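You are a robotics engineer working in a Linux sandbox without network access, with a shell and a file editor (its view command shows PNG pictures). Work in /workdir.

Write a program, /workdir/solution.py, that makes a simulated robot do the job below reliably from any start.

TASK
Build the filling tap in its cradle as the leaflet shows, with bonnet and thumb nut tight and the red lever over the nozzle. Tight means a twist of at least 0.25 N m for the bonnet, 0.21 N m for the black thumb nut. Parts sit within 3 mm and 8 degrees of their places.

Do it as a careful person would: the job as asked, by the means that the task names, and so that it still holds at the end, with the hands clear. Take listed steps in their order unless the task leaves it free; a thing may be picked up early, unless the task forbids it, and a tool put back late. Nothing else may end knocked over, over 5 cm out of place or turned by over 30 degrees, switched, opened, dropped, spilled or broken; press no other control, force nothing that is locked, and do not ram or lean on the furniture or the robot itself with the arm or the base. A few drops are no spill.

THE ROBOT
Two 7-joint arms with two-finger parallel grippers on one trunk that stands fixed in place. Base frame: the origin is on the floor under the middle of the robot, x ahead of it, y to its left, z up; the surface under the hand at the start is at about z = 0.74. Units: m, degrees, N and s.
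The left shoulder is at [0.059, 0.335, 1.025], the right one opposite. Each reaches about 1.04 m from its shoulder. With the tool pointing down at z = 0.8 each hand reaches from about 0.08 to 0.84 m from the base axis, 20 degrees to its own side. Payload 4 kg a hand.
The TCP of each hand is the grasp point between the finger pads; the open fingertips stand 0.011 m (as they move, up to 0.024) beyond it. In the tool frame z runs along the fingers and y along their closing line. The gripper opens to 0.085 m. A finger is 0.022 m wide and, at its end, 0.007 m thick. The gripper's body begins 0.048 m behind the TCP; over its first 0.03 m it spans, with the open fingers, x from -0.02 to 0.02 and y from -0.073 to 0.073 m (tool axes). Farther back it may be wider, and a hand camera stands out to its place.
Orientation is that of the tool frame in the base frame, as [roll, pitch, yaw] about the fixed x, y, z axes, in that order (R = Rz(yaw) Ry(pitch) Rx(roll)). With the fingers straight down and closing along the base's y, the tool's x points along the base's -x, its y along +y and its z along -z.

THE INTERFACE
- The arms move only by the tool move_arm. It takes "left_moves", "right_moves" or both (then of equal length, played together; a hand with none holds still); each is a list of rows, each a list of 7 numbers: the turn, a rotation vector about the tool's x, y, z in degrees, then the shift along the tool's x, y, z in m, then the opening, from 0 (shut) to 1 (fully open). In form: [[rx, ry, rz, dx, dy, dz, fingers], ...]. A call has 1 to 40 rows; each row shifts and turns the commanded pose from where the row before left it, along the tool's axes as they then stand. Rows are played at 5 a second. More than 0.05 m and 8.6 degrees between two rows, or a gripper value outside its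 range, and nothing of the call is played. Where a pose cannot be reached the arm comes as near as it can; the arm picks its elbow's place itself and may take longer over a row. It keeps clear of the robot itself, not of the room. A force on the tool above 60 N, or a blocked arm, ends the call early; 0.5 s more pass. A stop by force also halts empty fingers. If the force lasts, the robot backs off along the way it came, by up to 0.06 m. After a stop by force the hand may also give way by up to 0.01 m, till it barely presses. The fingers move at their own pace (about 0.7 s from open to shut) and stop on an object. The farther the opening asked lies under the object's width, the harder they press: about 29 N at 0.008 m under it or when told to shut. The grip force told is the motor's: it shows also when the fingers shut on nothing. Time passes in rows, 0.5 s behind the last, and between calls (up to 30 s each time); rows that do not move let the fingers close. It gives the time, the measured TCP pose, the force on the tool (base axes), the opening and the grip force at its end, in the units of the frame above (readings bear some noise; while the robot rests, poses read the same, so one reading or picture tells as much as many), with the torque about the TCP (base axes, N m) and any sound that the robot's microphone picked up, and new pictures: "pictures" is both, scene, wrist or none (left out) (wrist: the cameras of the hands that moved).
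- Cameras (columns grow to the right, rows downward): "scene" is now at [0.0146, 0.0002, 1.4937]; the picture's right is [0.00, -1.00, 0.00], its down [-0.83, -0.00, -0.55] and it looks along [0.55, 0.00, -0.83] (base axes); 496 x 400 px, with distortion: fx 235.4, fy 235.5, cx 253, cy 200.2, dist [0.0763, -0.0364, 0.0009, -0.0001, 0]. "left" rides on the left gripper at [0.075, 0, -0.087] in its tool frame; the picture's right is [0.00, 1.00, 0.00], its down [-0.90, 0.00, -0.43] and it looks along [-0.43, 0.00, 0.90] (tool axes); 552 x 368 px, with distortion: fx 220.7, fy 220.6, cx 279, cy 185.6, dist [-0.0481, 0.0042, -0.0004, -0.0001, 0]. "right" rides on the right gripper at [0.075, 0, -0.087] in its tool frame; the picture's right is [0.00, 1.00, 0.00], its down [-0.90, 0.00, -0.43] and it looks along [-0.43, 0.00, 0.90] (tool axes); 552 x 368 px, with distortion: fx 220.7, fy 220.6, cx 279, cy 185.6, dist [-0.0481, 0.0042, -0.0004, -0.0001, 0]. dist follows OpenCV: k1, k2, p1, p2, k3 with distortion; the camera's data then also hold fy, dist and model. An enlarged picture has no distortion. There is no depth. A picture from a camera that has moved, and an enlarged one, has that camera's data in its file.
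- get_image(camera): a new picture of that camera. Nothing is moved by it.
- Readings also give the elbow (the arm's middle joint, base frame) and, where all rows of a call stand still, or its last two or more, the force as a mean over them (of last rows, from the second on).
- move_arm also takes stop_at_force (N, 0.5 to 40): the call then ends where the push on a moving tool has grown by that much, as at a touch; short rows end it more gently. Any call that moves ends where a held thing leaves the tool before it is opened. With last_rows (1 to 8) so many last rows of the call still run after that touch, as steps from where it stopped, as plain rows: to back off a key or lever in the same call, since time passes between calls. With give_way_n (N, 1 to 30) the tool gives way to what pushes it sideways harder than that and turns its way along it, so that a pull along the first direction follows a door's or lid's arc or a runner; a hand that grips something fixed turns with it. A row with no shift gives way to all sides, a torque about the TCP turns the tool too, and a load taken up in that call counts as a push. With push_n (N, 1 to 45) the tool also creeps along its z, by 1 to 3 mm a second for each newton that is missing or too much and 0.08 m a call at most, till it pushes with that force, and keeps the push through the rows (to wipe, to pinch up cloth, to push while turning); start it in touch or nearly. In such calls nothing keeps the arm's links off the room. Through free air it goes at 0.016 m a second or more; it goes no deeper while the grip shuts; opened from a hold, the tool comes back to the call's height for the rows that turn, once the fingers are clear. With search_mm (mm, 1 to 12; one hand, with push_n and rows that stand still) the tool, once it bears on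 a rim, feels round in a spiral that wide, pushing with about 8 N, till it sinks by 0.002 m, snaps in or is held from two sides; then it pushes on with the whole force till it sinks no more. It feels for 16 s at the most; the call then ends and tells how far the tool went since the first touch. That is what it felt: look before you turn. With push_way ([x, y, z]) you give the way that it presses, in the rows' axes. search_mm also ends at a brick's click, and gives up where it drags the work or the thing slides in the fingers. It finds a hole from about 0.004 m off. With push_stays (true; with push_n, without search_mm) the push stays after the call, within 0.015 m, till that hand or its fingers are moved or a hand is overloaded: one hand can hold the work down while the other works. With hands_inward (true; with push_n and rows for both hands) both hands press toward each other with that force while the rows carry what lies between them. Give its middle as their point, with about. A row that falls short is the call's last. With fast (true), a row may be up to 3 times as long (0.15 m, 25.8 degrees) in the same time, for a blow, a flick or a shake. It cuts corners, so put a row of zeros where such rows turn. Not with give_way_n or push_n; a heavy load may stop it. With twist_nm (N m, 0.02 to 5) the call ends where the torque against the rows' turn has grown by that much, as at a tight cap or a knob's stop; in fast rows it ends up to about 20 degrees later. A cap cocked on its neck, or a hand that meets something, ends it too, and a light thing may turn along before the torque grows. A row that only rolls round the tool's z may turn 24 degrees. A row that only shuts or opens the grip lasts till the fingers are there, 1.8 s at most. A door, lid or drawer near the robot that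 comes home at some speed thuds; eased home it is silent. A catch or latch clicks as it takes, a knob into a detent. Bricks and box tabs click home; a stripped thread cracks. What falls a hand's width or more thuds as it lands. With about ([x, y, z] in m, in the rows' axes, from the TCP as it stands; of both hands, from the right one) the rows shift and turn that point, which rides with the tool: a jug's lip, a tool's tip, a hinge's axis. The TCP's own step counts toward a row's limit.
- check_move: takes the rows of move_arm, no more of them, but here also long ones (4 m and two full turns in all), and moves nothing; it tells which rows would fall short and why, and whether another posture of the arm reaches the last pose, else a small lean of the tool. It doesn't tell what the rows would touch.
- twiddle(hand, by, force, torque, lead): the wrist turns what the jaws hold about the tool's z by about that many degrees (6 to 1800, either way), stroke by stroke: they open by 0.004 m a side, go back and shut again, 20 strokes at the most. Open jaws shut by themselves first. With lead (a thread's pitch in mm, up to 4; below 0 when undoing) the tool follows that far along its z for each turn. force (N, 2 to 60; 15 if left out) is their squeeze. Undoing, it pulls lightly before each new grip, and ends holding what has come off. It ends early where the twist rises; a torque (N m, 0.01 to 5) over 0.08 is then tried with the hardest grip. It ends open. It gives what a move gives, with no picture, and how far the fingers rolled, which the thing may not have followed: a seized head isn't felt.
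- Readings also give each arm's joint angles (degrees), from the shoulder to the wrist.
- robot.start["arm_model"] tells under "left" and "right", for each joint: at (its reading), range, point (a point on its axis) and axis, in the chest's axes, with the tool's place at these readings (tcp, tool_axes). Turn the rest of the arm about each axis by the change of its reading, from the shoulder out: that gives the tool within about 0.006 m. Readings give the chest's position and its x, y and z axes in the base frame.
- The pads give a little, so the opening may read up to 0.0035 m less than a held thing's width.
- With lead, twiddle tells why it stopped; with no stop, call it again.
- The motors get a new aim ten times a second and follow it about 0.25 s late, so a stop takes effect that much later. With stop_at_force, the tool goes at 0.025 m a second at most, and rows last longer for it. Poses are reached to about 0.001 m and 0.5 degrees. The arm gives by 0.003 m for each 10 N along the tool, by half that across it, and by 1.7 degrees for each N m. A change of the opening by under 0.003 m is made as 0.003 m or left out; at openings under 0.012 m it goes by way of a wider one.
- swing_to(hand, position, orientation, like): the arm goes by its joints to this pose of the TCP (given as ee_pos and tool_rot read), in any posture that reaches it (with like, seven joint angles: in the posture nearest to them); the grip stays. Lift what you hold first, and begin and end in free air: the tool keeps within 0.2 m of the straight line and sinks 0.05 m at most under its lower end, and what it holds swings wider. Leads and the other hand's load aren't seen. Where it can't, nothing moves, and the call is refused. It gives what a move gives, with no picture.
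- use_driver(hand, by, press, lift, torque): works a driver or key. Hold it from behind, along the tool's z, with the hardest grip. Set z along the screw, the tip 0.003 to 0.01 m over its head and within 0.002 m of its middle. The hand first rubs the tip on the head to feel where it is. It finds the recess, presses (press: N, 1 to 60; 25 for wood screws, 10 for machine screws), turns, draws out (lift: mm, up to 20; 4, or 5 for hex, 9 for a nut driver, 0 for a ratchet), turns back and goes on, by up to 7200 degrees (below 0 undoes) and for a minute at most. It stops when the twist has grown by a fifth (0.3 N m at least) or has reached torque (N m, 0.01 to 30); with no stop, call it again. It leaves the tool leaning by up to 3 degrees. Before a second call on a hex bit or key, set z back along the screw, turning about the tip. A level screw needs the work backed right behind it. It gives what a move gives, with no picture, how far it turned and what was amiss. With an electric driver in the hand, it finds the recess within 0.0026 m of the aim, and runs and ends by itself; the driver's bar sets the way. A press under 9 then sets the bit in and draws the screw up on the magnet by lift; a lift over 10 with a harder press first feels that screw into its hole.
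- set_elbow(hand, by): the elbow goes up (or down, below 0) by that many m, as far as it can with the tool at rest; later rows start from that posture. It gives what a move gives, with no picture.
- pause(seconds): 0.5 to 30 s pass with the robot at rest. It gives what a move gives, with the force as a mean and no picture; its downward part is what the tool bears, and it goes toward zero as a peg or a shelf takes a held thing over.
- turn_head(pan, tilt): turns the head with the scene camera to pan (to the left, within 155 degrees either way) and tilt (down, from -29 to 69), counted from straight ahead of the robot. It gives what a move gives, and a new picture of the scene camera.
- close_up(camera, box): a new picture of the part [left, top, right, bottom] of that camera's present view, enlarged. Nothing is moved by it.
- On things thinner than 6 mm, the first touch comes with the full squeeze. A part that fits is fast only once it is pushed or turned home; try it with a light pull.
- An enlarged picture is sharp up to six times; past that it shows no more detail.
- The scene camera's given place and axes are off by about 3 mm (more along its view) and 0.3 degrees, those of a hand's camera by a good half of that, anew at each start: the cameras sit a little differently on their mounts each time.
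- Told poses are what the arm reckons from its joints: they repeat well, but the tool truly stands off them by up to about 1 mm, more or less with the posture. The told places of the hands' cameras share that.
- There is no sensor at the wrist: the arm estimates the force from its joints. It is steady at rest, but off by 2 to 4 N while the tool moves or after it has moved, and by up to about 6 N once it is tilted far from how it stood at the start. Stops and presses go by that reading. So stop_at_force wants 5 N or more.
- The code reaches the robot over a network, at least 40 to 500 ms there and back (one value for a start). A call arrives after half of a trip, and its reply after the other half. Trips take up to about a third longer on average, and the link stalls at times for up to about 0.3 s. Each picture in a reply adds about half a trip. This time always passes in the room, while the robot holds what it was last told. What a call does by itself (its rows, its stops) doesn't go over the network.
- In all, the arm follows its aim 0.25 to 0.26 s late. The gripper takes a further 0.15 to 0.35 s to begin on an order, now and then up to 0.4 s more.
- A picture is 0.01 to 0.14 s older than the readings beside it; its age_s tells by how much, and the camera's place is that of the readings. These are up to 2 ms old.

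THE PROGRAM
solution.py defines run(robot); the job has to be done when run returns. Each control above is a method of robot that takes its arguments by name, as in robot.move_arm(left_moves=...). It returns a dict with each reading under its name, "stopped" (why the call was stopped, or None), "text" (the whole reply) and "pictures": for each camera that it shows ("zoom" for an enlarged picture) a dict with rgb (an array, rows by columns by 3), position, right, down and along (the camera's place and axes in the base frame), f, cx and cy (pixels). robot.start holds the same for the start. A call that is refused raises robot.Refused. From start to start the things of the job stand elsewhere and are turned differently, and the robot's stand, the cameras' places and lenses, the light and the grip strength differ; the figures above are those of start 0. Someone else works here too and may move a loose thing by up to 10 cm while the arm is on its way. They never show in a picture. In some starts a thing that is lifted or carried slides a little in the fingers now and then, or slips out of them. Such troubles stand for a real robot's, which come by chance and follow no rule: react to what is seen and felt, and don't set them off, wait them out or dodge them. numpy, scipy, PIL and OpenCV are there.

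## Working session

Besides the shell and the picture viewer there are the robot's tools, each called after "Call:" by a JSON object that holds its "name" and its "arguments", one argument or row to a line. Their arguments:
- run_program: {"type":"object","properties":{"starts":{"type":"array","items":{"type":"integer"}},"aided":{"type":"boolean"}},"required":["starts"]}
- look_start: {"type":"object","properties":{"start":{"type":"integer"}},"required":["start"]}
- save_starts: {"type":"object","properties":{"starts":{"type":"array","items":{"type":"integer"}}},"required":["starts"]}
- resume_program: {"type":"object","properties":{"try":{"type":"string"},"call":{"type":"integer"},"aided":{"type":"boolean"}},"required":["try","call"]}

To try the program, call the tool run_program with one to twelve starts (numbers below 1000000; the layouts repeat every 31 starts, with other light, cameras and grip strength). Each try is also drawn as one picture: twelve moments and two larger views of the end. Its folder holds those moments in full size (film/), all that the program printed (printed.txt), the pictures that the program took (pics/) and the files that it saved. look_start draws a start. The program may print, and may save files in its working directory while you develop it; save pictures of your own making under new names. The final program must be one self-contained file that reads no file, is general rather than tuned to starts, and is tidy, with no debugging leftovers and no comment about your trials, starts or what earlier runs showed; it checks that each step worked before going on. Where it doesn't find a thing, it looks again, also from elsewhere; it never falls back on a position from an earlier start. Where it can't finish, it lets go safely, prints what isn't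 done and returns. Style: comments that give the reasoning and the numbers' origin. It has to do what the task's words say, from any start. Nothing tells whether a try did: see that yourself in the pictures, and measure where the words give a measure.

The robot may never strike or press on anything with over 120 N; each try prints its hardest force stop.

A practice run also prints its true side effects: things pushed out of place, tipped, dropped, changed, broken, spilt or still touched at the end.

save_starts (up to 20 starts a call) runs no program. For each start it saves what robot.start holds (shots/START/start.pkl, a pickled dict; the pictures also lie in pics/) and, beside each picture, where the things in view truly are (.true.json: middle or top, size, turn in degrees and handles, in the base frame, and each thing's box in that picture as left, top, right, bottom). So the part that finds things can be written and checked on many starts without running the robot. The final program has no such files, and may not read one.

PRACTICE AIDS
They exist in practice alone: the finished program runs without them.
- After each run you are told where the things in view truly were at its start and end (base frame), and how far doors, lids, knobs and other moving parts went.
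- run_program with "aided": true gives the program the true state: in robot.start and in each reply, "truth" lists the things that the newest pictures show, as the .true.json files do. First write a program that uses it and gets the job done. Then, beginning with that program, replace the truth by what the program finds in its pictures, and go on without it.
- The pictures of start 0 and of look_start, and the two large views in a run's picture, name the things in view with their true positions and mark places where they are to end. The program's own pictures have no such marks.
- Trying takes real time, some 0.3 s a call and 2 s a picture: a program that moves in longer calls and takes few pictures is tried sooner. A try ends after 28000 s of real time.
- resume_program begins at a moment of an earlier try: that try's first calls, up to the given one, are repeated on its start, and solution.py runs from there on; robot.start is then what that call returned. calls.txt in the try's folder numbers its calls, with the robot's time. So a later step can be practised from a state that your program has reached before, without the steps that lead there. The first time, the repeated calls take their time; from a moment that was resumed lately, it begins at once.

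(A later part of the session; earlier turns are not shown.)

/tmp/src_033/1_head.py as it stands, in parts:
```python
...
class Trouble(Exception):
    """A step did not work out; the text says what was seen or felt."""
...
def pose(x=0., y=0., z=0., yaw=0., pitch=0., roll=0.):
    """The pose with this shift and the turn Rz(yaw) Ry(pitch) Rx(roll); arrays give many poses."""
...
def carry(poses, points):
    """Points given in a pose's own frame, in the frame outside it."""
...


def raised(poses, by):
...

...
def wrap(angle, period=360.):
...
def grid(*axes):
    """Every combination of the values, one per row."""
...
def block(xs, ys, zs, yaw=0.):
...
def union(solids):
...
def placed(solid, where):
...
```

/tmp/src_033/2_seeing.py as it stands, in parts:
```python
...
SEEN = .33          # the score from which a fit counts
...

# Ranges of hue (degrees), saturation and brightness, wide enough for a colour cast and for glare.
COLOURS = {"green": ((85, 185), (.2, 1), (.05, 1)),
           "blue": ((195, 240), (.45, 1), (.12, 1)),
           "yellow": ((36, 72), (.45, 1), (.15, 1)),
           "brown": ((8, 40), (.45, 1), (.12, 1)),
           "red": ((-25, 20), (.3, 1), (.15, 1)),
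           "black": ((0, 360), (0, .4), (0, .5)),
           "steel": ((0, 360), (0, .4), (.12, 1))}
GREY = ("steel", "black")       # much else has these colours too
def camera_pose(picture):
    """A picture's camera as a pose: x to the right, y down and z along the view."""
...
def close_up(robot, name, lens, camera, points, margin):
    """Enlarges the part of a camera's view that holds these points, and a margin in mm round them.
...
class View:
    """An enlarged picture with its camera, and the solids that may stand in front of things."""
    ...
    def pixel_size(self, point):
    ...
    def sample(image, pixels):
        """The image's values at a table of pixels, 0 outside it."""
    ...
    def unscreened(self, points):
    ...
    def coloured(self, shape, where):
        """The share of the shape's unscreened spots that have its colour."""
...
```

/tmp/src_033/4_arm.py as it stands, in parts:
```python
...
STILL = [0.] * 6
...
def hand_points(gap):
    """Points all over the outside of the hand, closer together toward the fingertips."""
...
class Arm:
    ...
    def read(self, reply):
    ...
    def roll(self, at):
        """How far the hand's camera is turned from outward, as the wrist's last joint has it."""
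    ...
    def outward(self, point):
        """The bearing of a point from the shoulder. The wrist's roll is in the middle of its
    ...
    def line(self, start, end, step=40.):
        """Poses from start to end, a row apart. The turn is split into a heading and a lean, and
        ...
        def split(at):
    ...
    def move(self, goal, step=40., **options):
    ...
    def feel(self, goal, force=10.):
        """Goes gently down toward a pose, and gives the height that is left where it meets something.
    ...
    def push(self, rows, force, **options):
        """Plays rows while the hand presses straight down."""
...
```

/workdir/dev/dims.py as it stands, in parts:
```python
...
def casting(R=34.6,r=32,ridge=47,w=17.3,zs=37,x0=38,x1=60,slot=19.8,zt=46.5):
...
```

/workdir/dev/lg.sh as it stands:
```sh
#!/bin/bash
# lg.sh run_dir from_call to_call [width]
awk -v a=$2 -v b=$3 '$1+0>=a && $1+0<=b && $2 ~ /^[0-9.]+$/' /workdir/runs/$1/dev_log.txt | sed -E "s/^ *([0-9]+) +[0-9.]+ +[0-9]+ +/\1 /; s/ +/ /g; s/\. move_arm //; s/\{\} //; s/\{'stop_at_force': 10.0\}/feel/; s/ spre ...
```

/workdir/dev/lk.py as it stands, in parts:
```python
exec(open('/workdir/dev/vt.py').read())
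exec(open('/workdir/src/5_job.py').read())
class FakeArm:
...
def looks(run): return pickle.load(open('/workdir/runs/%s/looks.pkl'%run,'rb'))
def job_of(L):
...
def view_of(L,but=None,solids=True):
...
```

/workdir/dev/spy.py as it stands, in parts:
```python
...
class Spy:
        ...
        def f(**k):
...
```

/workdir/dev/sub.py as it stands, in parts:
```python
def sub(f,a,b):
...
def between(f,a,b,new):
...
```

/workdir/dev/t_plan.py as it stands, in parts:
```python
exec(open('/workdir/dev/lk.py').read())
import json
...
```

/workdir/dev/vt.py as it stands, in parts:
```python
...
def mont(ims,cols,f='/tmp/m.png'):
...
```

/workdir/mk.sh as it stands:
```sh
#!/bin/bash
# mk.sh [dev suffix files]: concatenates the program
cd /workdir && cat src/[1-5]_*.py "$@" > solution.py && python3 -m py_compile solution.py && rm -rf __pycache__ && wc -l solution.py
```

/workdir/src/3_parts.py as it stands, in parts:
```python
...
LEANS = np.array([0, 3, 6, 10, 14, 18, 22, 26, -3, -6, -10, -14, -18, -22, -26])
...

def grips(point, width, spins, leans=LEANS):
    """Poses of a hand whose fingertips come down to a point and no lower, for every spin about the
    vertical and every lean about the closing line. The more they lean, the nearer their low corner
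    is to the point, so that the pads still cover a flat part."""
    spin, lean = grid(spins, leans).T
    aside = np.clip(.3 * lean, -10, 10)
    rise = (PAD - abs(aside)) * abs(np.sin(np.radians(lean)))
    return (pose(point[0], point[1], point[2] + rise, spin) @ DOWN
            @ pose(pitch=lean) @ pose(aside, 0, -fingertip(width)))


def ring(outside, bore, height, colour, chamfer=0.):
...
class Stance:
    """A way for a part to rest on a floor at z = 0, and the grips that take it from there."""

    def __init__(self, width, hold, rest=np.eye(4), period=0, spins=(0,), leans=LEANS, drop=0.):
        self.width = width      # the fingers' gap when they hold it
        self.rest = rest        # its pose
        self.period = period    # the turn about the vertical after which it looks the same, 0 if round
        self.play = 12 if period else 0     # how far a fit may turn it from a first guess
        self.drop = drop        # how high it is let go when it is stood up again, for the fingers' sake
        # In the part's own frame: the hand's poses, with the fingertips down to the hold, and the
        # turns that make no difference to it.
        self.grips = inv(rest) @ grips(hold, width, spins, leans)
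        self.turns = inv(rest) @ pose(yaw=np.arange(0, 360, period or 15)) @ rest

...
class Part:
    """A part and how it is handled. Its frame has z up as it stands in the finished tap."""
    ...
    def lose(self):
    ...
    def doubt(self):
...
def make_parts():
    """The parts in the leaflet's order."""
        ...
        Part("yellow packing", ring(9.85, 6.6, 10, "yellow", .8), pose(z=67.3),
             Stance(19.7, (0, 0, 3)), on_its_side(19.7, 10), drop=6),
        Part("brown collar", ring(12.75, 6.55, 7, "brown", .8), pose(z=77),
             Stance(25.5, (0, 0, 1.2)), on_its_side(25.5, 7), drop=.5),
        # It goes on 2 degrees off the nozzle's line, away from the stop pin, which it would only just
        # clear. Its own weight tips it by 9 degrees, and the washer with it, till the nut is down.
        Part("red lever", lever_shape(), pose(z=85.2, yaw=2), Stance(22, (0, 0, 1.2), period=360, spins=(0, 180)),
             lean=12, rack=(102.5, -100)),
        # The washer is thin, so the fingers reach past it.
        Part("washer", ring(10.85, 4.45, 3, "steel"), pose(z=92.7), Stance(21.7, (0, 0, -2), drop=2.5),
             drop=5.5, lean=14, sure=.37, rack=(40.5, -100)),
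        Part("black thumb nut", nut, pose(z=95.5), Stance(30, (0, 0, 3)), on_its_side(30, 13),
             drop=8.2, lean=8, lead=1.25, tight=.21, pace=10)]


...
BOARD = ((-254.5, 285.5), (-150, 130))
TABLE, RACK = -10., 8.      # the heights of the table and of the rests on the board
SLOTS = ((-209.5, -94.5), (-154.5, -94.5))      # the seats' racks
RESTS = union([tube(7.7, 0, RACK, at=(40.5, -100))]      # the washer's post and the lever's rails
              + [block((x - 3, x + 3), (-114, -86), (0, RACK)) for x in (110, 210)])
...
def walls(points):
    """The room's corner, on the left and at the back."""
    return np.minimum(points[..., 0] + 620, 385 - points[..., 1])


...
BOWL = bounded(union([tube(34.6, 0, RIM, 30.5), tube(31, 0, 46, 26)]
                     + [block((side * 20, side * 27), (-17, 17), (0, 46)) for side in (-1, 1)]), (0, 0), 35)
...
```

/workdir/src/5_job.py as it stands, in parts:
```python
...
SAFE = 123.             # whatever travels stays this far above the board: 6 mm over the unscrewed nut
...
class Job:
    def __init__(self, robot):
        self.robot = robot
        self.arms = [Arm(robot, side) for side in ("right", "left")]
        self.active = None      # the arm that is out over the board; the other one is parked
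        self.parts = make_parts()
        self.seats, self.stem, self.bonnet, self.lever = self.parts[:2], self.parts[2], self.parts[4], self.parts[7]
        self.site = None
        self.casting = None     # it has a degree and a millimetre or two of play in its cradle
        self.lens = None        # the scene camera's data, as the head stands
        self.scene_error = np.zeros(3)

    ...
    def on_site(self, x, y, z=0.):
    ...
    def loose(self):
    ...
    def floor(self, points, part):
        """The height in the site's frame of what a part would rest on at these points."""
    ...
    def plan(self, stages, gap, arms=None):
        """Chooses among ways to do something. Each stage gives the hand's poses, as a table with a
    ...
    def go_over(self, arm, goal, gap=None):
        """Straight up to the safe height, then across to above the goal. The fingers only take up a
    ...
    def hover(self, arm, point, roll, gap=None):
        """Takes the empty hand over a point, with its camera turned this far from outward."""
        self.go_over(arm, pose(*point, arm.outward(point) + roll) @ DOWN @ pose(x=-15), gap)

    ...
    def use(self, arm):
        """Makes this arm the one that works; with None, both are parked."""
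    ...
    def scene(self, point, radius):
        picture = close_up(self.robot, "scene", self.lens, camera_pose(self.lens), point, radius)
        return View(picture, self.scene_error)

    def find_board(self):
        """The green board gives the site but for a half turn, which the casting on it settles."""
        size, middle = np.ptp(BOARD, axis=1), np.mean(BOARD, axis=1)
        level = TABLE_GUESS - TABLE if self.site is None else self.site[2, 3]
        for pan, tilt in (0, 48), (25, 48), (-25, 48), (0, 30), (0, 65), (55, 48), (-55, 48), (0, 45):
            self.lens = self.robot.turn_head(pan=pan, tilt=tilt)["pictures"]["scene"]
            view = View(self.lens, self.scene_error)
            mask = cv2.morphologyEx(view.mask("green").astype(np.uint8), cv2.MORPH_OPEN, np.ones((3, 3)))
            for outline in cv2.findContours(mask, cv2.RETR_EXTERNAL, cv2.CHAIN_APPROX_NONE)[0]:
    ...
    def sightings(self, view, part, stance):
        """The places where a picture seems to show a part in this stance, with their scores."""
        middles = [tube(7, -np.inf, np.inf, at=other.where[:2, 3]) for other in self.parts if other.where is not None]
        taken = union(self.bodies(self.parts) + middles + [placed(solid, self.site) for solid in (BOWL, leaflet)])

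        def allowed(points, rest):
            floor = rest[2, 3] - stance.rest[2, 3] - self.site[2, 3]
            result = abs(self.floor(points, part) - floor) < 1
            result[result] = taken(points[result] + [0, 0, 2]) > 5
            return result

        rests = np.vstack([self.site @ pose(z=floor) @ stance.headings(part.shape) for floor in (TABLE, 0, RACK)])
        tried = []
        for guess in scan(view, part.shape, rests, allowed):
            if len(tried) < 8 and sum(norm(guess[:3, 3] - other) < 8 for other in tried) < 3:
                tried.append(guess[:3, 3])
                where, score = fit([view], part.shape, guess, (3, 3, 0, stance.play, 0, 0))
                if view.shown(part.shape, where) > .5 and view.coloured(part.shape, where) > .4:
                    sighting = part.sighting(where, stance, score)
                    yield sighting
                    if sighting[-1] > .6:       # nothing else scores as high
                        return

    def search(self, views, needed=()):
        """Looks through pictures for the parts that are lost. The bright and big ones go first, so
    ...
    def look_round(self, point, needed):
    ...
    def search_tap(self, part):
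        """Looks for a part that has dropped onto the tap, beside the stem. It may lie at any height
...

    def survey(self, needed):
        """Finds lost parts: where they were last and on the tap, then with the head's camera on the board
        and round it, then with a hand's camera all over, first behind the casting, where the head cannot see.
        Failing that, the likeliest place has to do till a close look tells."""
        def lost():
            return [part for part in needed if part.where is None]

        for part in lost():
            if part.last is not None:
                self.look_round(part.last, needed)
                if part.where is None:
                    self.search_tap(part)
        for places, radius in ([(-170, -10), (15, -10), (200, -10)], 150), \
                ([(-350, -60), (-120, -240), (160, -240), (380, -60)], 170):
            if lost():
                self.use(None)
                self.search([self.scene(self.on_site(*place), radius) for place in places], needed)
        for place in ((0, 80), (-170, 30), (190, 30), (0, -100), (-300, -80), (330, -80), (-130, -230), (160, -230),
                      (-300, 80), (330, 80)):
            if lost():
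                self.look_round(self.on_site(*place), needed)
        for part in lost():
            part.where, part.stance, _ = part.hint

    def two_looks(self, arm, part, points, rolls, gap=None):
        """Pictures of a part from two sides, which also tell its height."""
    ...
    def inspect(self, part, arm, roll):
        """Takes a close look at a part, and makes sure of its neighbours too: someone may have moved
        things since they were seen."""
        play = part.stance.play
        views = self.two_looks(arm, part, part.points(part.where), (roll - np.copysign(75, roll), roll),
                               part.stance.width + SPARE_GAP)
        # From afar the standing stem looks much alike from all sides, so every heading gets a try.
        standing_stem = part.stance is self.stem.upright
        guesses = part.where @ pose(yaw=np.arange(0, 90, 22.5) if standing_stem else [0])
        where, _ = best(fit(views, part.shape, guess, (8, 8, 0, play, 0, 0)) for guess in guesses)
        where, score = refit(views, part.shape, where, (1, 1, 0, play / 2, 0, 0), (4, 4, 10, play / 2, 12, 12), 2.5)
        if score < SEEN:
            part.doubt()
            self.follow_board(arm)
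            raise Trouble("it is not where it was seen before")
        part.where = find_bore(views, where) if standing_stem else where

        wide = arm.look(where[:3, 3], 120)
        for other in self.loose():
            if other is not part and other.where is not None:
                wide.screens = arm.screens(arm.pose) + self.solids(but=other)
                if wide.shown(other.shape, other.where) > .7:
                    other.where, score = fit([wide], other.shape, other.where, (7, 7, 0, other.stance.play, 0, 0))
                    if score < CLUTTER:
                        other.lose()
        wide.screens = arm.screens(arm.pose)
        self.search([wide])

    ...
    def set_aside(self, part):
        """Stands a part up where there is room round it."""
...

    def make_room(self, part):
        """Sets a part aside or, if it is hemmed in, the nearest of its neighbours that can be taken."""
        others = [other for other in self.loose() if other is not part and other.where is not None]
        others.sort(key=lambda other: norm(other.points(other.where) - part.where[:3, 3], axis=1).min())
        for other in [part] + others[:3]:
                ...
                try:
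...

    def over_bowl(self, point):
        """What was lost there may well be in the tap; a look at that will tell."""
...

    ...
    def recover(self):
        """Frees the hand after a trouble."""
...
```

View /tmp/m.png

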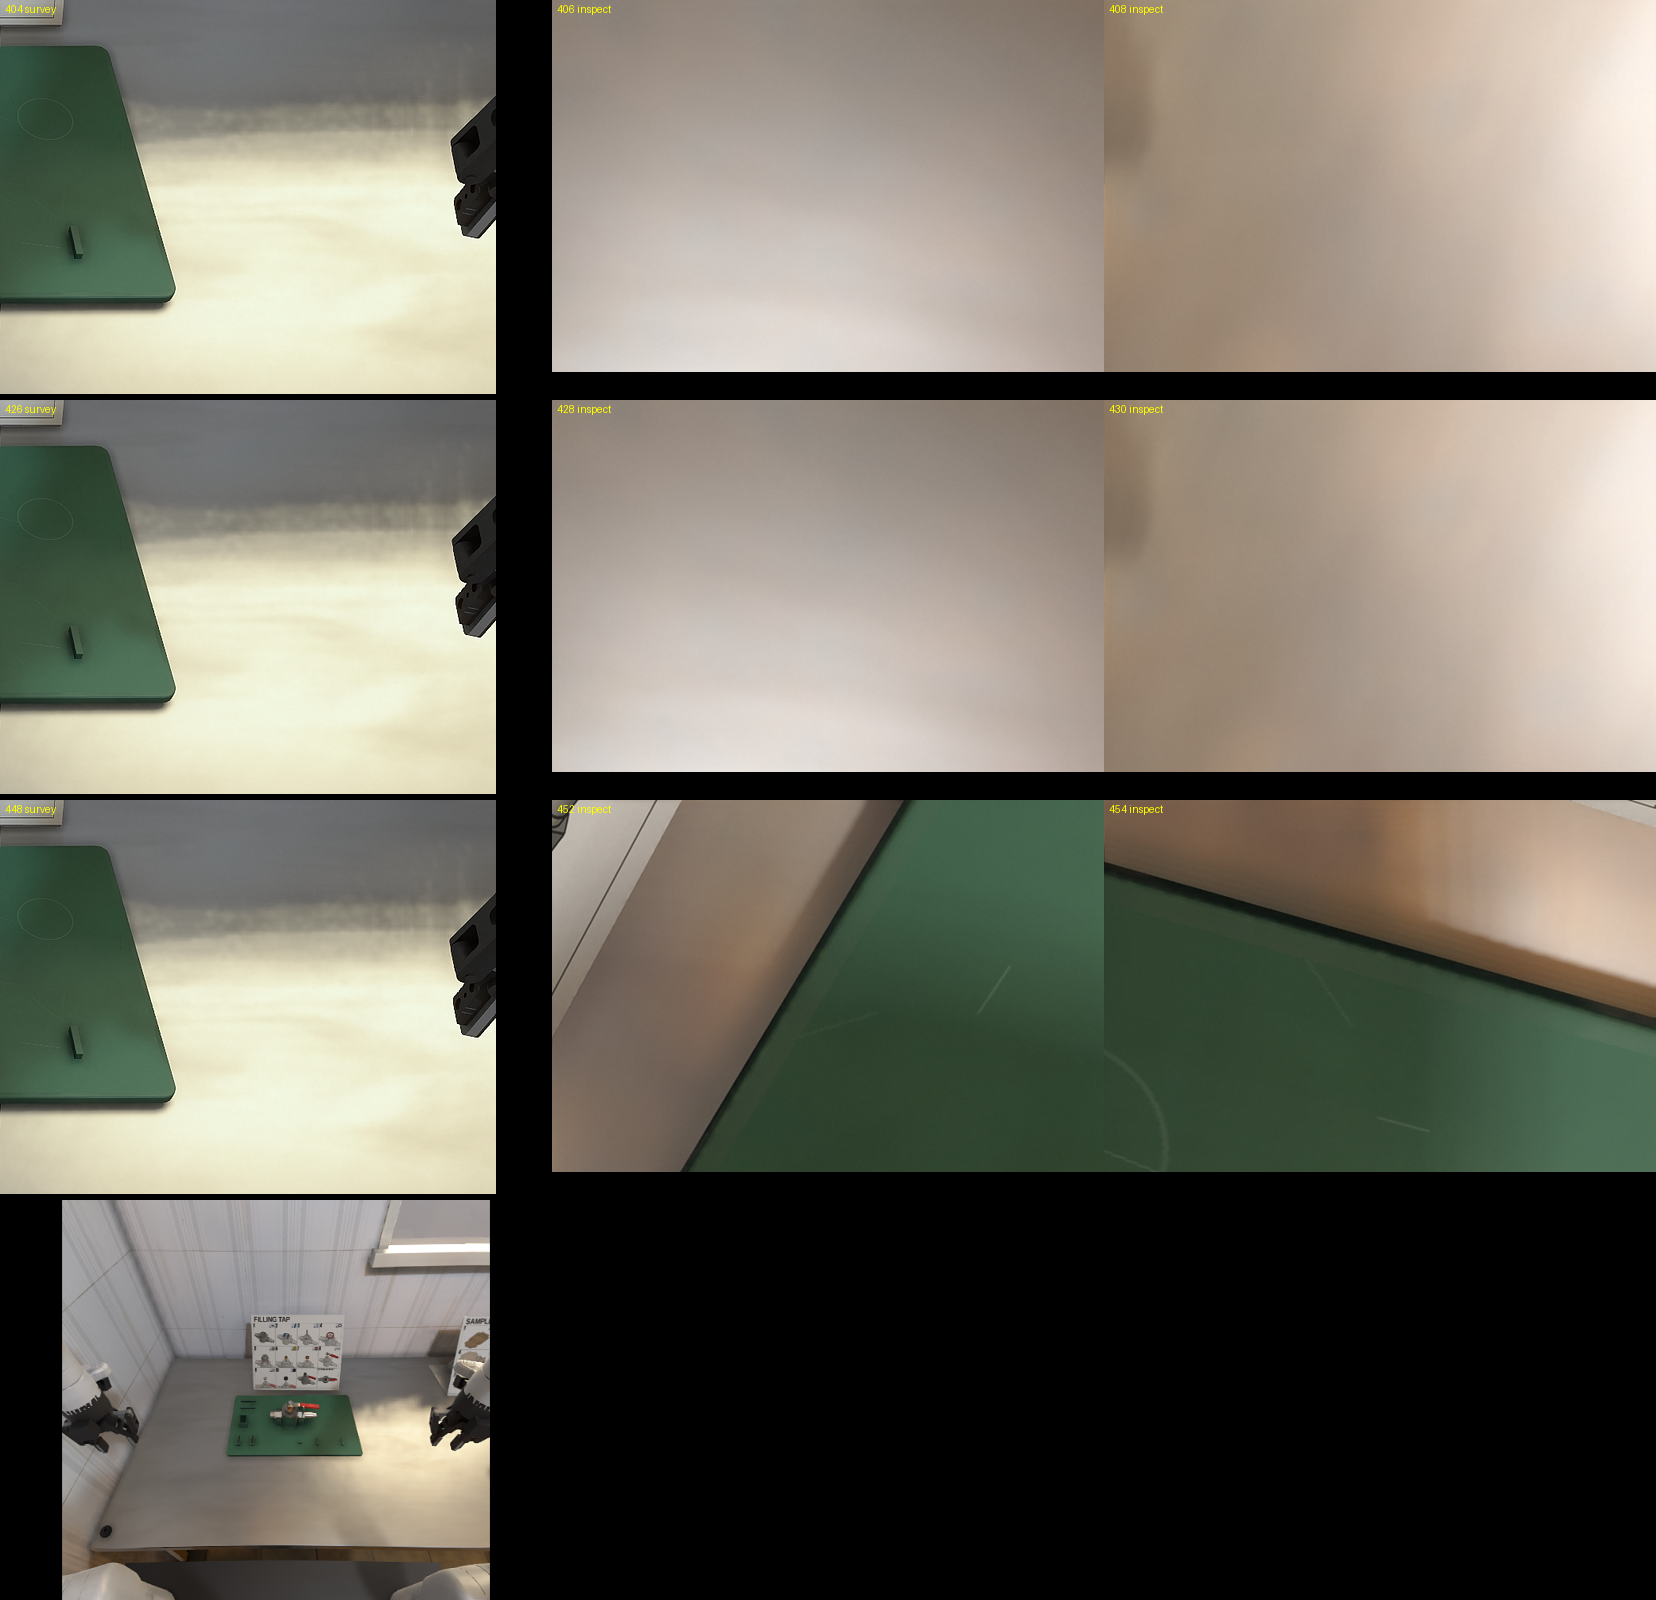

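```bash
cd /workdir && cp -r src /tmp/src_035 && cat dev/sub.py && cat > /tmp/e1.py <<'E'
exec(open('/workdir/dev/sub.py').read())
P='src/3_parts.py';J='src/5_job.py'
sub(P,'''def grips(point, width, spins, leans=LEANS):
    """Poses of a hand whose fingertips come down to a point and no lower, for every spin about the
    vertical and every lean about the closing line. The more they lean, the nearer their low corner
    is to the point, so that the pads still cover a flat part."""
    spin, lean = grid(spins, leans).T
    aside = np.clip(.3 * lean, -10, 10)
''','''def grips(point, width, spins, leans=LEANS, creep=.3):
    """Poses of a hand whose fingertips come down to a point and no lower, for every spin about the
    vertical and every lean about the closing line. With each degree of lean their low corner creeps
    nearer to the point, so that the pads still cover a flat part."""
    spin, lean = grid(spins, leans).T
    aside = np.clip(creep * lean, -10, 10)
''')
sub(P,"spins=(0,), leans=LEANS, drop=0.):","spins=(0,), leans=LEANS, creep=.3, drop=0.):")
sub(P,"grips(hold, width, spins, leans)","grips(hold, width, spins, leans, creep)")
sub(P,'''        # The washer is thin, so the fingers reach past it.
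        Part("washer", ring(10.85, 4.45, 3, "steel"), pose(z=92.7), Stance(21.7, (0, 0, -2), drop=2.5),
             drop=5.5,''','''        # The washer is thin, so the fingers reach past it, and with their very corners if they lean.
        Part("washer", ring(10.85, 4.45, 3, "steel"), pose(z=92.7), Stance(21.7, (0, 0, -2), creep=.5, drop=2.5),
             drop=5.5,''')
sub(P,'''TABLE, RACK = -10., 8. ''','''ROOM = ((-620, 560), (-410, 150))       # the free part of the table, from the left wall and up to the leaflet
TABLE, RACK = -10., 8. ''')
sub(P,"np.minimum(points[..., 0] + 620, 385","np.minimum(points[..., 0] - ROOM[0][0], 385")

sub(J,'''        self.seats, self.stem, self.bonnet, self.lever = self.parts[:2], self.parts[2], self.parts[4], self.parts[7]
''','''        *self.seats, self.stem, self.gasket, self.bonnet, _, _, self.lever, _, _ = self.parts
''')
sub(J,'''        """Takes the empty hand over a point, with its camera turned this far from outward."""
''','''        """Takes the empty hand over a point, with its camera turned this far from outward. It stays
        120 mm from the wall, as the camera stands out by 97 mm."""
        point = point + max(120 - placed(walls, self.site)(point), 0) * self.site[:3, 0]
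''')
sub(J,'''        picture = close_up(self.robot, "scene", self.lens, camera_pose(self.lens), point, radius)
        return View(picture, self.scene_error)
''','''        picture = close_up(self.robot, "scene", self.lens, camera_pose(self.lens), point, radius)
        return View(picture, self.scene_error)

    def scene_without_hands(self, point, radius):
        """The parked hands are painted over, since their fingers would pass for the black nut."""
        view = self.scene(point, radius)
        for arm in self.arms:
            pixels = view.pixels(carry(arm.pose, 1.2 * hand_points(arm.gap)))
            cv2.fillConvexPoly(view.rgb, cv2.convexHull(pixels.astype(np.int32)), (0, 128, 0))
        return view
''')
sub(J,'''            result = abs(self.floor(points, part) - floor) < 1
''','''            result = (abs(self.floor(points, part) - floor) < 1) & (room(points) < 0)
''')
sub(J,'''[placed(solid, self.site) for solid in (BOWL, leaflet)])

''','''[placed(solid, self.site) for solid in (BOWL, leaflet)])
        room = placed(block(*ROOM, (-SAFE, SAFE)), self.site)

''')
between(J,'''    def survey(self, needed):''','''        for part in lost():
            part.where, part.stance, _ = part.hint
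''','''    def survey(self, needed):
        """Finds lost parts: where they were last and on the tap, with the head's camera on the board and
        round it, with a hand's camera there, first behind the casting, where the head cannot see, and then
        as far as one may roll. Failing that, the likeliest place has to do till a close look tells."""
        def lost():
            return [part for part in needed if part.where is None]

        def from_head(radius, *places):
            if lost():
                self.use(None)
                self.search([self.scene_without_hands(self.on_site(*place), radius) for place in places], needed)

        for part in lost():
            if part.last is not None:
                self.look_round(part.last, needed)
                if part.where is None:
                    self.search_tap(part)
        from_head(150, (-170, -10), (15, -10), (200, -10))
        from_head(170, (-350, -60), (-120, -240), (160, -240), (380, -60))
        for place in ((0, 80), (-170, 30), (190, 30), (0, -100), (-300, -80), (330, -80), (-130, -230), (160, -230),
                      (-300, 80), (330, 80)):
            if lost():
                self.look_round(self.on_site(*place), needed)
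        from_head(150, (-500, 30), (-500, -280), (-250, -310), (0, -310), (250, -310), (450, -280), (450, 30))
''')
sub(J,'''        if score < SEEN:
            part.doubt()
''','''        if score < SEEN or max(view.coloured(part.shape, where) for view in views) < .3:
            part.doubt()
''')
between(J,'''    def make_room(self, part):''','''    def over_bowl(self''','''    def drag(self, part):
        """Slides a part that no hand can grip 45 mm into the open, under the shut fingertips. The gasket may
        have dropped round the stem and onto the rim; then it is slid to the middle, to drop in."""
        solids = self.solids(but=part) + [placed(RESTS, self.site)]
        points = part.points(part.where)[::5]
        shift = max(45 * pose(yaw=np.arange(0, 360, 15))[:, :3, 0],
                    key=lambda way: sum(union(solids)(points + share * way).min() for share in (.2, .5, 1)))
        round_stem = part is self.gasket and self.over_bowl(part.where[:3, 3])
        if round_stem:
            shift = np.r_[self.casting[:2, 3] - part.where[:2, 3], 0]
        spots = carry(raised(part.where, 3), part.shape.spots[::len(part.shape.spots) // 8])
        hands = np.array([grips(spot, 0, np.arange(0, 360, 15), LEANS[::2]) for spot in spots])
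        arm, (hand, _) = self.plan([(hands, solids), (pose(*shift) @ hands, solids)], 0)
        self.go_over(self.use(arm), hand, 0)
        arm.feel(raised(hand, -10))
        arm.push([[0, 0, 0, *shift @ arm.pose[:3, :3] / 15]] * 15 + [STILL], 5)
        arm.move(raised(arm.pose, 30), step=10)
        part.where = pose(*shift) @ part.where
        part.lose()
        if round_stem:
            part.built = True
            raise Trouble("it lay on the rim")

    def make_room(self, part):
        """Sets a part aside or, if it is hemmed in, a neighbour within the 60 mm that a hand takes up
        beside it. If that will not do, it is dragged clear."""
        gaps = {other: norm(other.points(other.where) - part.where[:3, 3], axis=1).min()
                for other in self.loose() if other is not part and other.where is not None}
        for other in [part] + sorted((other for other in gaps if gaps[other] < 60), key=gaps.get):
            racked = other in self.seats and other.stance is other.upright
            if other.where is not None and not racked:
                try:
                    return self.set_aside(other)
                except Blocked:
                    self.recover()
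        if part.where is not None:
            self.drag(part)

''')
E
python3 /tmp/e1.py && ./mk.sh && grep -n "def survey" -A32 src/5_job.py
```

```text
def sub(f,a,b):
    f='/workdir/'+f;s=open(f).read(); assert s.count(a)==1,(f,a,s.count(a)); open(f,'w').write(s.replace(a,b))
def between(f,a,b,new):
    f='/workdir/'+f;s=open(f).read(); assert s.count(a)==1,(f,a,s.count(a)); i=s.index(a); j=s.index(b,i+1) if b else len(s); open(f,'w').write(s[:i]+new+s[j:])
1631 solution.py
301:    def survey(self, needed):
302-        """Finds lost parts: where they were last and on the tap, with the head's camera on the board and
303-        round it, with a hand's camera there, first behind the casting, where the head cannot see, and then
304-        as far as one may roll. Failing that, the likeliest place has to do till a close look tells."""
305-        def lost():
306-            return [part for part in needed if part.where is None]
307-
308-        def from_head(radius, *places):
309-            if lost():
310-                self.use(None)
311-                self.search([self.scene_without_hands(self.on_site(*place), radius) for place in places], needed)
312-
313-        for part in lost():
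314-            if part.last is not None:
315-                self.look_round(part.last, needed)
316-                if part.where is None:
317-                    self.search_tap(part)
318-        from_head(150, (-170, -10), (15, -10), (200, -10))
319-        from_head(170, (-350, -60), (-120, -240), (160, -240), (380, -60))
320-        for place in ((0, 80), (-170, 30), (190, 30), (0, -100), (-300, -80), (330, -80), (-130, -230), (160, -230),
321-                      (-300, 80), (330, 80)):
322-            if lost():
323-                self.look_round(self.on_site(*place), needed)
324-        from_head(150, (-500, 30), (-500, -280), (-250, -310), (0, -310), (250, -310), (450, -280), (450, 30))
325-        for part in lost():
326-            part.where, part.stance, _ = part.hint
327-
328-    def two_looks(self, arm, part, points, rolls, gap=None):
329-        """Pictures of a part from two sides, which also tell its height."""
330-        views = []
331-        for roll in rolls:
332-            self.hover(arm, points.mean(0), np.clip(roll, -130, 130), gap)
333-            views.append(arm.look(points, 14, self.solids(but=part)))
```

```bash
cd /workdir && cat > /tmp/e2.py <<'E'
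exec(open('/workdir/dev/sub.py').read())
J='src/5_job.py'
sub(J,'''            pixels = view.pixels(carry(arm.pose, 1.2 * hand_points(arm.gap)))
            cv2.fillConvexPoly(view.rgb, cv2.convexHull(pixels.astype(np.int32)), (0, 128, 0))
''','''            points = carry(arm.pose, 1.2 * hand_points(arm.gap))
            if (view.pixel_size(points) > 0).all():     # in front of the camera
                cv2.fillConvexPoly(view.rgb, cv2.convexHull(view.pixels(points).astype(np.int32)), (0, 128, 0))
''')
E
python3 /tmp/e2.py; cat > /tmp/t7.py <<'E'
exec(open('/workdir/dev/lk.py').read())
import collections
from multiprocessing import Pool
def one(run):
    L=looks(run);out=[]
    lines=open('/workdir/runs/%s/dev_log.txt'%run).read().split('\n');cur=None
    for i,l in enumerate(lines):
        m=re.search(r'> inspect \[([^,]*)',l)
        if m: cur=m.group(1)
        m=re.search(r'fit#\d+ (.*?) ([\d.]+) \[(.*?)\] spread \(4, 4, 10.*pics \[(.*)\]',l)
        if m and m.group(1)==cur:
            m0=re.search(r'fit#\d+ (.*?) ([\d.]+) \[(.*?)\]',lines[i-1])
            mm=m if float(m.group(2))>float(m0.group(2))+.06 else m0
            idx=[int(x) for x in m.group(4).split(',')];w=[float(x) for x in mm.group(3).split()]
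            k=[p.name for p in make_parts()].index(cur);cs=[]
            if k==0:
                j=job_of(L[idx[0]]);k=min((0,1),key=lambda k: 1e9 if j.parts[k].where is None else norm((inv(j.site)@j.parts[k].where)[:3,3]-w[:3]))
            for n in idx:
                j,v=view_of(L[n],but=k);cs.append(v.coloured(j.parts[k].shape,j.site@pose(*w)))
            out.append((cur,float(mm.group(2)),max(cs),run,l.split()[0]))
    return out
runs=[f.split('/')[3] for f in sorted(glob.glob('/workdir/runs/03[015]*/looks.pkl'))]
with Pool(4) as p: R=sum(p.map(one,runs),[])
d=collections.defaultdict(list)
for r in R:
    if r[1]>.33: d[r[0]].append(r)
for k,v in d.items():
    v.sort(key=lambda r:r[2]);print(k,len(v),['%.2f s%.2f %s@%s'%(r[2],r[1],r[3],r[4]) for r in v[:7]])
E
time python3 /tmp/t7.py; nproc
```

```text
2multiprocessing.pool.RemoteTraceback: 
"""
Traceback (most recent call last):
  File "/tmp/t7.py", line 13, in one
    mm=m if float(m.group(2))>float(m0.group(2))+.06 else m0
                                    ^^^^^^^^
AttributeError: 'NoneType' object has no attribute 'group'
"""

The above exception was the direct cause of the following exception:

Traceback (most recent call last):
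  File "/tmp/t7.py", line 23, in <module>
    with Pool(4) as p: R=sum(p.map(one,runs),[])
                             ~~~~~^^^^^^^^^^
AttributeError: 'NoneType' object has no attribute 'group'

real	0m19.372s
user	0m34.863s
sys	0m2.423s
```

```bash
cd /workdir && sed -i 's/mm=m if float(m.group(2))>float(m0.group(2))+.06 else m0/mm=m if m0 is None or float(m.group(2))>float(m0.group(2))+.06 else m0/; s/Pool(4)/Pool(2)/' /tmp/t7.py && time python3 /tmp/t7.py
```

```text
blue seat ring 54 ['0.00 s0.50 031_start34@47', '1.00 s0.70 030_start32@50', '1.00 s0.69 030_start32@71', '1.00 s0.73 030_start37@34', '1.00 s0.75 030_start37@55', '1.00 s0.65 030_start38@34', '1.00 s0.67 030_start38@55']
ball stem 24 ['0.86 s0.59 030_start32@109', '0.88 s0.52 031_start32@109', '0.89 s0.57 030_start37@77', '0.92 s0.57 030_start39@57', '0.93 s0.64 030_start39@124', '0.94 s0.53 030_start38@77', '0.94 s0.52 031_start36@132']
red gasket 66 ['1.00 s0.78 030_start32@132', '1.00 s0.79 030_start37@98', '1.00 s0.77 030_start38@103', '1.00 s0.73 030_start39@146', '1.00 s0.77 030_start46@115', '1.00 s0.73 031_start32@130', '1.00 s0.78 031_start33@101']
yellow packing 66 ['1.00 s0.67 030_start32@137', '1.00 s0.70 030_start32@171', '1.00 s0.76 030_start32@188', '1.00 s0.78 030_start32@205', '1.00 s0.77 030_start32@222', '1.00 s0.74 030_start32@239', '1.00 s0.74 030_start32@256']
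bonnet 22 ['0.89 s0.56 031_start38@162', '0.94 s0.56 030_start38@134', '0.97 s0.63 035_start38@132', '1.00 s0.64 030_start32@154', '1.00 s0.68 030_start37@129', '1.00 s0.64 030_start39@177', '1.00 s0.74 030_start46@157']
washer 73 ['0.00 s0.59 035_start38@521', '0.00 s0.63 035_start38@494', '0.02 s0.58 035_start38@435', '0.03 s0.59 035_start38@408', '0.03 s0.62 035_start38@548', '0.04 s0.61 035_start38@462', '0.82 s0.64 030_start38@274']
brown collar 70 ['1.00 s0.72 030_start37@226', '1.00 s0.62 030_start38@225', '1.00 s0.71 030_start39@269', '1.00 s0.72 030_start46@246', '1.00 s0.65 031_start32@258', '1.00 s0.68 031_start33@231', '1.00 s0.74 031_start34@307']
red lever 46 ['1.00 s0.80 030_start37@252', '1.00 s0.71 030_start38@252', '1.00 s0.68 030_start39@295', '1.00 s0.78 030_start46@272', '1.00 s0.77 031_start32@285', '1.00 s0.80 031_start33@258', '1.00 s0.81 031_start34@334']
black thumb nut 58 ['1.00 s0.42 030_start37@295', '1.00 s0.49 030_start38@295', '1.00 s0.53 030_start39@337', '1.00 s0.48 030_start46@323', '1.00 s0.48 031_start32@355', '1.00 s0.49 031_start33@303', '1.00 s0.65 031_start34@389']
real	0m22.884s
user	0m35.806s
sys	0m2.317s
```

```bash
cd /workdir && dev/lg.sh 035_start38 404 410 200 | head -20; grep -n "fit#.*washer.*(4, 4, 10" runs/035_start38/dev_log.txt | cut -c1-200; ls runs/035_start38 | grep -c jpg; cat > /tmp/v1.py <<'E'
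exec(open('/workdir/dev/lk.py').read())
ims=[]
L=looks('035_start38')
for l in L:
    if l['call'] in (406,408,433,435,519,521):
        rgb=cv2.imdecode(l['pic']['rgb'],1);im=Image.fromarray(rgb);ImageDraw.Draw(im).text((3,3),' %d %s'%(l['call'],l['tag']),fill=(255,255,0));ims.append(im)
mont(ims,3)
E
python3 /tmp/v1.py
```

```text
404 fit#169 washer 0.59 [243.99 -29.16 0. 0. 0. -0.]
404 TROUBLE plan no hand can get at it
404 TROUBLE fetch no hand can get at it
404 TROUBLE set_aside no hand can get at it
404 > set_aside [washer]
404 > fetch [washer]
404 < plan [right, [[243.99 -29.16 21.95 90. 0. 180.], [245. -30. 24.45 90. 0. 180.]], 0.08]
404 > inspect [washer, right, -4.55]
405 r 8 tcp [258.25 -30.73 146.15] h 165.6 lean 0.1 gap 30.4 F [1.9 0. -2.4] Mz -0.10 
407 r 11 tcp [243.56 -41.87 147.55] h 90.6 lean 0.3 gap 30.4 F [4. 0.7 -1.3] Mz -0.07 
408 fit#170 washer 0.59 [244.21 -29.34 0. 0. 0. -0.]
408 fit#171 washer 0.59 [244.21 -29.34 0. 0. 0. -0.]
408 fit#172 washer 0.61 [244.58 -29.39 0.47 0.34 -8.27 -2.35]
409 fit#173 red lever 0.58 [55.78 -51.6 0. -0.17 0. 0.]
409 fit#174 black thumb nut 0.45 [225.2 48.98 0. 0. 0. 0.]
409 < plan [right, [[244.21 -29.34 21.95 90. 0. 180.], [245. -30. 24.45 90. 0. 180.]], 0.05]
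410 r 2 tcp [243.42 -26.77 146.45] h 90.6 lean 0.2 gap 30.4 F [0.7 -0.3 2.8] Mz -0.09 
502: 301  687.5  1033       fit#118 washer 0.61 [  39.95 -100.34    7.51    0.37   -2.48   -8.5 ] spread (4, 4, 10, 0.0, 12, 12) pics [83, 84]
724: 408  877.7  1244       fit#172 washer 0.61 [244.58 -29.39   0.47   0.34  -8.27  -2.35] spread (4, 4, 10, 0.0, 12, 12) pics [122, 123]
780: 435  924.9  1304       fit#187 washer 0.60 [244.81 -28.91   0.72   0.73 -10.83  -3.89] spread (4, 4, 10, 0.0, 12, 12) pics [132, 133]
836: 462  972.4  1358       fit#202 washer 0.61 [245.1  -28.76   0.44   0.32  -8.23  -2.21] spread (4, 4, 10, 0.0, 12, 12) pics [142, 143]
901: 494 1029.5  1440       fit#217 washer 0.63 [245.75 -28.75  -0.18   0.25  -5.36  -2.62] spread (4, 4, 10, 0.0, 12, 12) pics [152, 153]
957: 521 1077.0  1514       fit#232 washer 0.62 [246.07 -28.55   0.52   0.25  -7.09  -2.06] spread (4, 4, 10, 0.0, 12, 12) pics [162, 163]
1013: 548 1124.9  1582       fit#247 washer 0.62 [245.64 -29.09   0.07   0.31  -4.45  -4.02] spread (4, 4, 10, 0.0, 12, 12) pics [172, 173]
448
```

View /tmp/m.png

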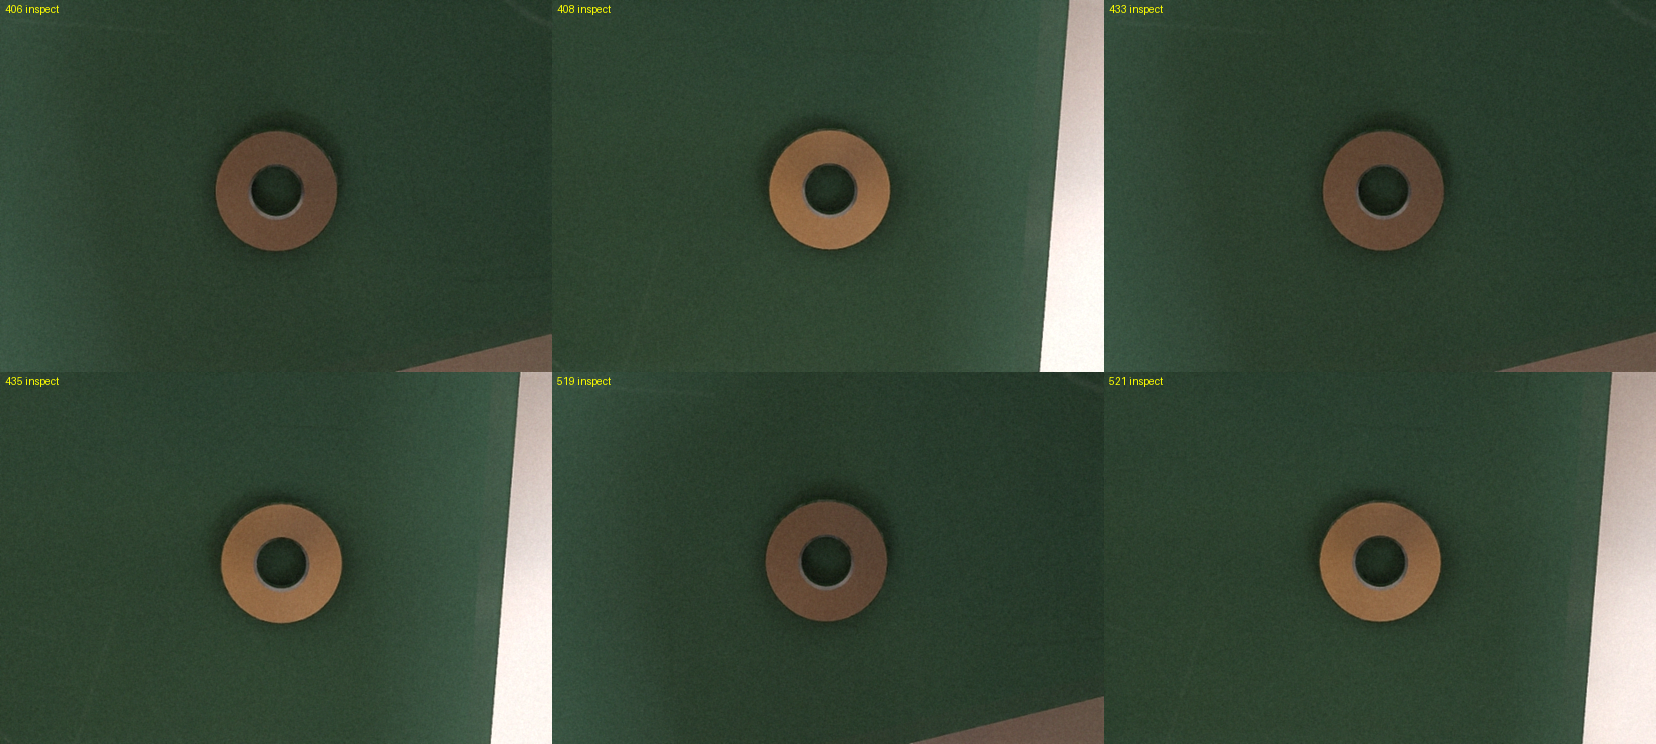

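```bash
cd /workdir && cat > /tmp/t8.py <<'E'
exec(open('/workdir/dev/lk.py').read())
import collections
from multiprocessing import Pool
names=[p.name for p in make_parts()]
def one(run):
    L=looks(run);out=[]
    lines=open('/workdir/runs/%s/dev_log.txt'%run).read().split('\n')
    for i,l in enumerate(lines):
        m=re.search(r'fit#\d+ (.*?) ([\d.]+) \[(.*?)\] spread \((1, 1, 0|2, 2, 1).*pics \[(.*)\]',l)
        if m and m.group(1) in names[2:] and float(m.group(2))>.4:
            idx=[int(x) for x in m.group(5).split(',')];w=[float(x) for x in m.group(3).split()]
            k=names.index(m.group(1))
            for n in idx:
                j,v=view_of(L[n],but=k);sp=carry(j.site@pose(*w),j.parts[k].shape.spots);sp=sp[v.unscreened(sp)]
                if not len(sp): continue
                hsv=cv2.cvtColor(cv2.GaussianBlur(v.rgb,(0,0),1)/255,cv2.COLOR_RGB2HSV);s=v.sample(hsv,v.pixels(sp)[None])[0]
                out.append((m.group(1)+(' tap' if m.group(4)[0]=='2' else ''),np.median(wrap(s[:,0]-90)+90),np.median(s[:,1]),np.median(s[:,2]),v.coloured(j.parts[k].shape,j.site@pose(*w)),run,l.split()[0]))
    return out
runs=[f.split('/')[3] for f in sorted(glob.glob('/workdir/runs/03[015]*/looks.pkl'))]
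with Pool(2) as p: R=sum(p.map(one,runs),[])
d=collections.defaultdict(list)
for r in R: d[r[0]].append(r)
for k,v in sorted(d.items()):
    a=np.array([r[1:5] for r in v]);print('%-22s'%k,len(v),'H',np.percentile(a[:,0],[0,5,95,100]).round(),'S',np.percentile(a[:,1],[0,5,50,95,100]),'V',np.percentile(a[:,2],[0,5,95,100]),'col',np.percentile(a[:,3],[0,5]))
E
time python3 /tmp/t8.py
```

```text
ball stem              46 H [ 13.  18. 199. 202.] S [0.02 0.04 0.08 0.15 0.17] V [0.34 0.4  0.77 0.82] col [0.86 0.87]
ball stem tap          42 H [ 22.  23. 198. 216.] S [0.04 0.05 0.11 0.18 0.21] V [0.37 0.38 0.61 0.66] col [0.79 0.9 ]
black thumb nut        100 H [-56. -38. 212. 219.] S [0.01 0.02 0.05 0.17 0.2 ] V [0.12 0.16 0.34 0.38] col [1. 1.]
black thumb nut tap    20 H [-17.  -9. 208. 217.] S [0.01 0.02 0.12 0.19 0.23] V [0.11 0.11 0.35 0.41] col [1. 1.]
bonnet                 44 H [19. 24. 85. 91.] S [0.01 0.03 0.18 0.39 0.41] V [0.43 0.44 0.65 0.96] col [0.47 0.57]
bonnet tap             34 H [ 22.  23. 184. 208.] S [0.03 0.04 0.11 0.35 0.4 ] V [0.38 0.41 0.86 0.91] col [0.49 0.74]
brown collar           140 H [19. 20. 24. 24.] S [0.59 0.64 0.7  0.81 0.82] V [0.38 0.43 0.94 1.  ] col [0.92 0.96]
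brown collar tap       30 H [19. 19. 22. 23.] S [0.66 0.66 0.75 0.83 0.85] V [0.3  0.34 0.73 0.82] col [0.97 0.97]
red gasket             132 H [ 7.  8. 10. 11.] S [0.61 0.66 0.7  0.72 0.75] V [0.5  0.54 0.79 0.91] col [0.99 1.  ]
red gasket tap         70 H [ 5.  6. 10. 11.] S [0.56 0.6  0.66 0.71 0.75] V [0.4  0.46 0.76 0.88] col [0.99 0.99]
red lever              92 H [-3. -0.  5.  5.] S [0.54 0.56 0.76 0.83 0.85] V [0.44 0.48 0.86 0.99] col [1. 1.]
red lever tap          38 H [-4. -2.  4.  5.] S [0.47 0.51 0.7  0.8  0.8 ] V [0.54 0.61 0.94 1.  ] col [0.89 0.94]
washer                 144 H [ 20.  26. 165. 216.] S [0.   0.   0.11 0.46 0.52] V [0.36 0.41 1.   1.  ] col [0.   0.01]
washer tap             18 H [27. 28. 49. 69.] S [0.02 0.12 0.35 0.43 0.46] V [0.25 0.25 0.73 0.77] col [0.19 0.32]
yellow packing         132 H [40. 43. 50. 57.] S [0.62 0.66 0.72 0.8  0.84] V [0.49 0.53 0.88 1.  ] col [1. 1.]
yellow packing tap     32 H [41. 42. 51. 53.] S [0.6  0.75 0.79 0.83 0.85] V [0.35 0.39 0.71 0.82] col [0.92 0.93]
real	0m24.506s
user	0m39.778s
sys	0m2.136s
```

```bash
cd /workdir && cat > /tmp/e3.py <<'E'
exec(open('/workdir/dev/sub.py').read())
S='src/2_seeing.py'
sub(S,'''# Ranges of hue (degrees), saturation and brightness, wide enough for a colour cast and for glare.
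''','''# Ranges of hue (degrees), saturation and brightness, wide enough for a colour cast and for glare.
# Polished steel takes on the colour of what it mirrors.
''')
sub(S,'"steel": ((0, 360), (0, .4), (.12, 1))}','"steel": ((0, 360), (0, .65), (.12, 1))}')
sub(S,'"brown": ((8, 40), (.45, 1)','"brown": ((8, 40), (.5, 1)')
E
python3 /tmp/e3.py && ./mk.sh dev/spy.py
cat > /tmp/t9.py <<'E'
exec(open('/workdir/dev/lk.py').read())
L=looks('035_start43');ims=[]
for l in L:
    if l['call'] in (401,404):
        j,v=view_of(l);j.scene=lambda *a:v
        v=j.scene_without_hands(0,0);ims.append(Image.fromarray(v.rgb.astype(np.uint8)))
mont(ims,2)
E
python3 /tmp/t9.py
```

```text
1767 solution.py
```

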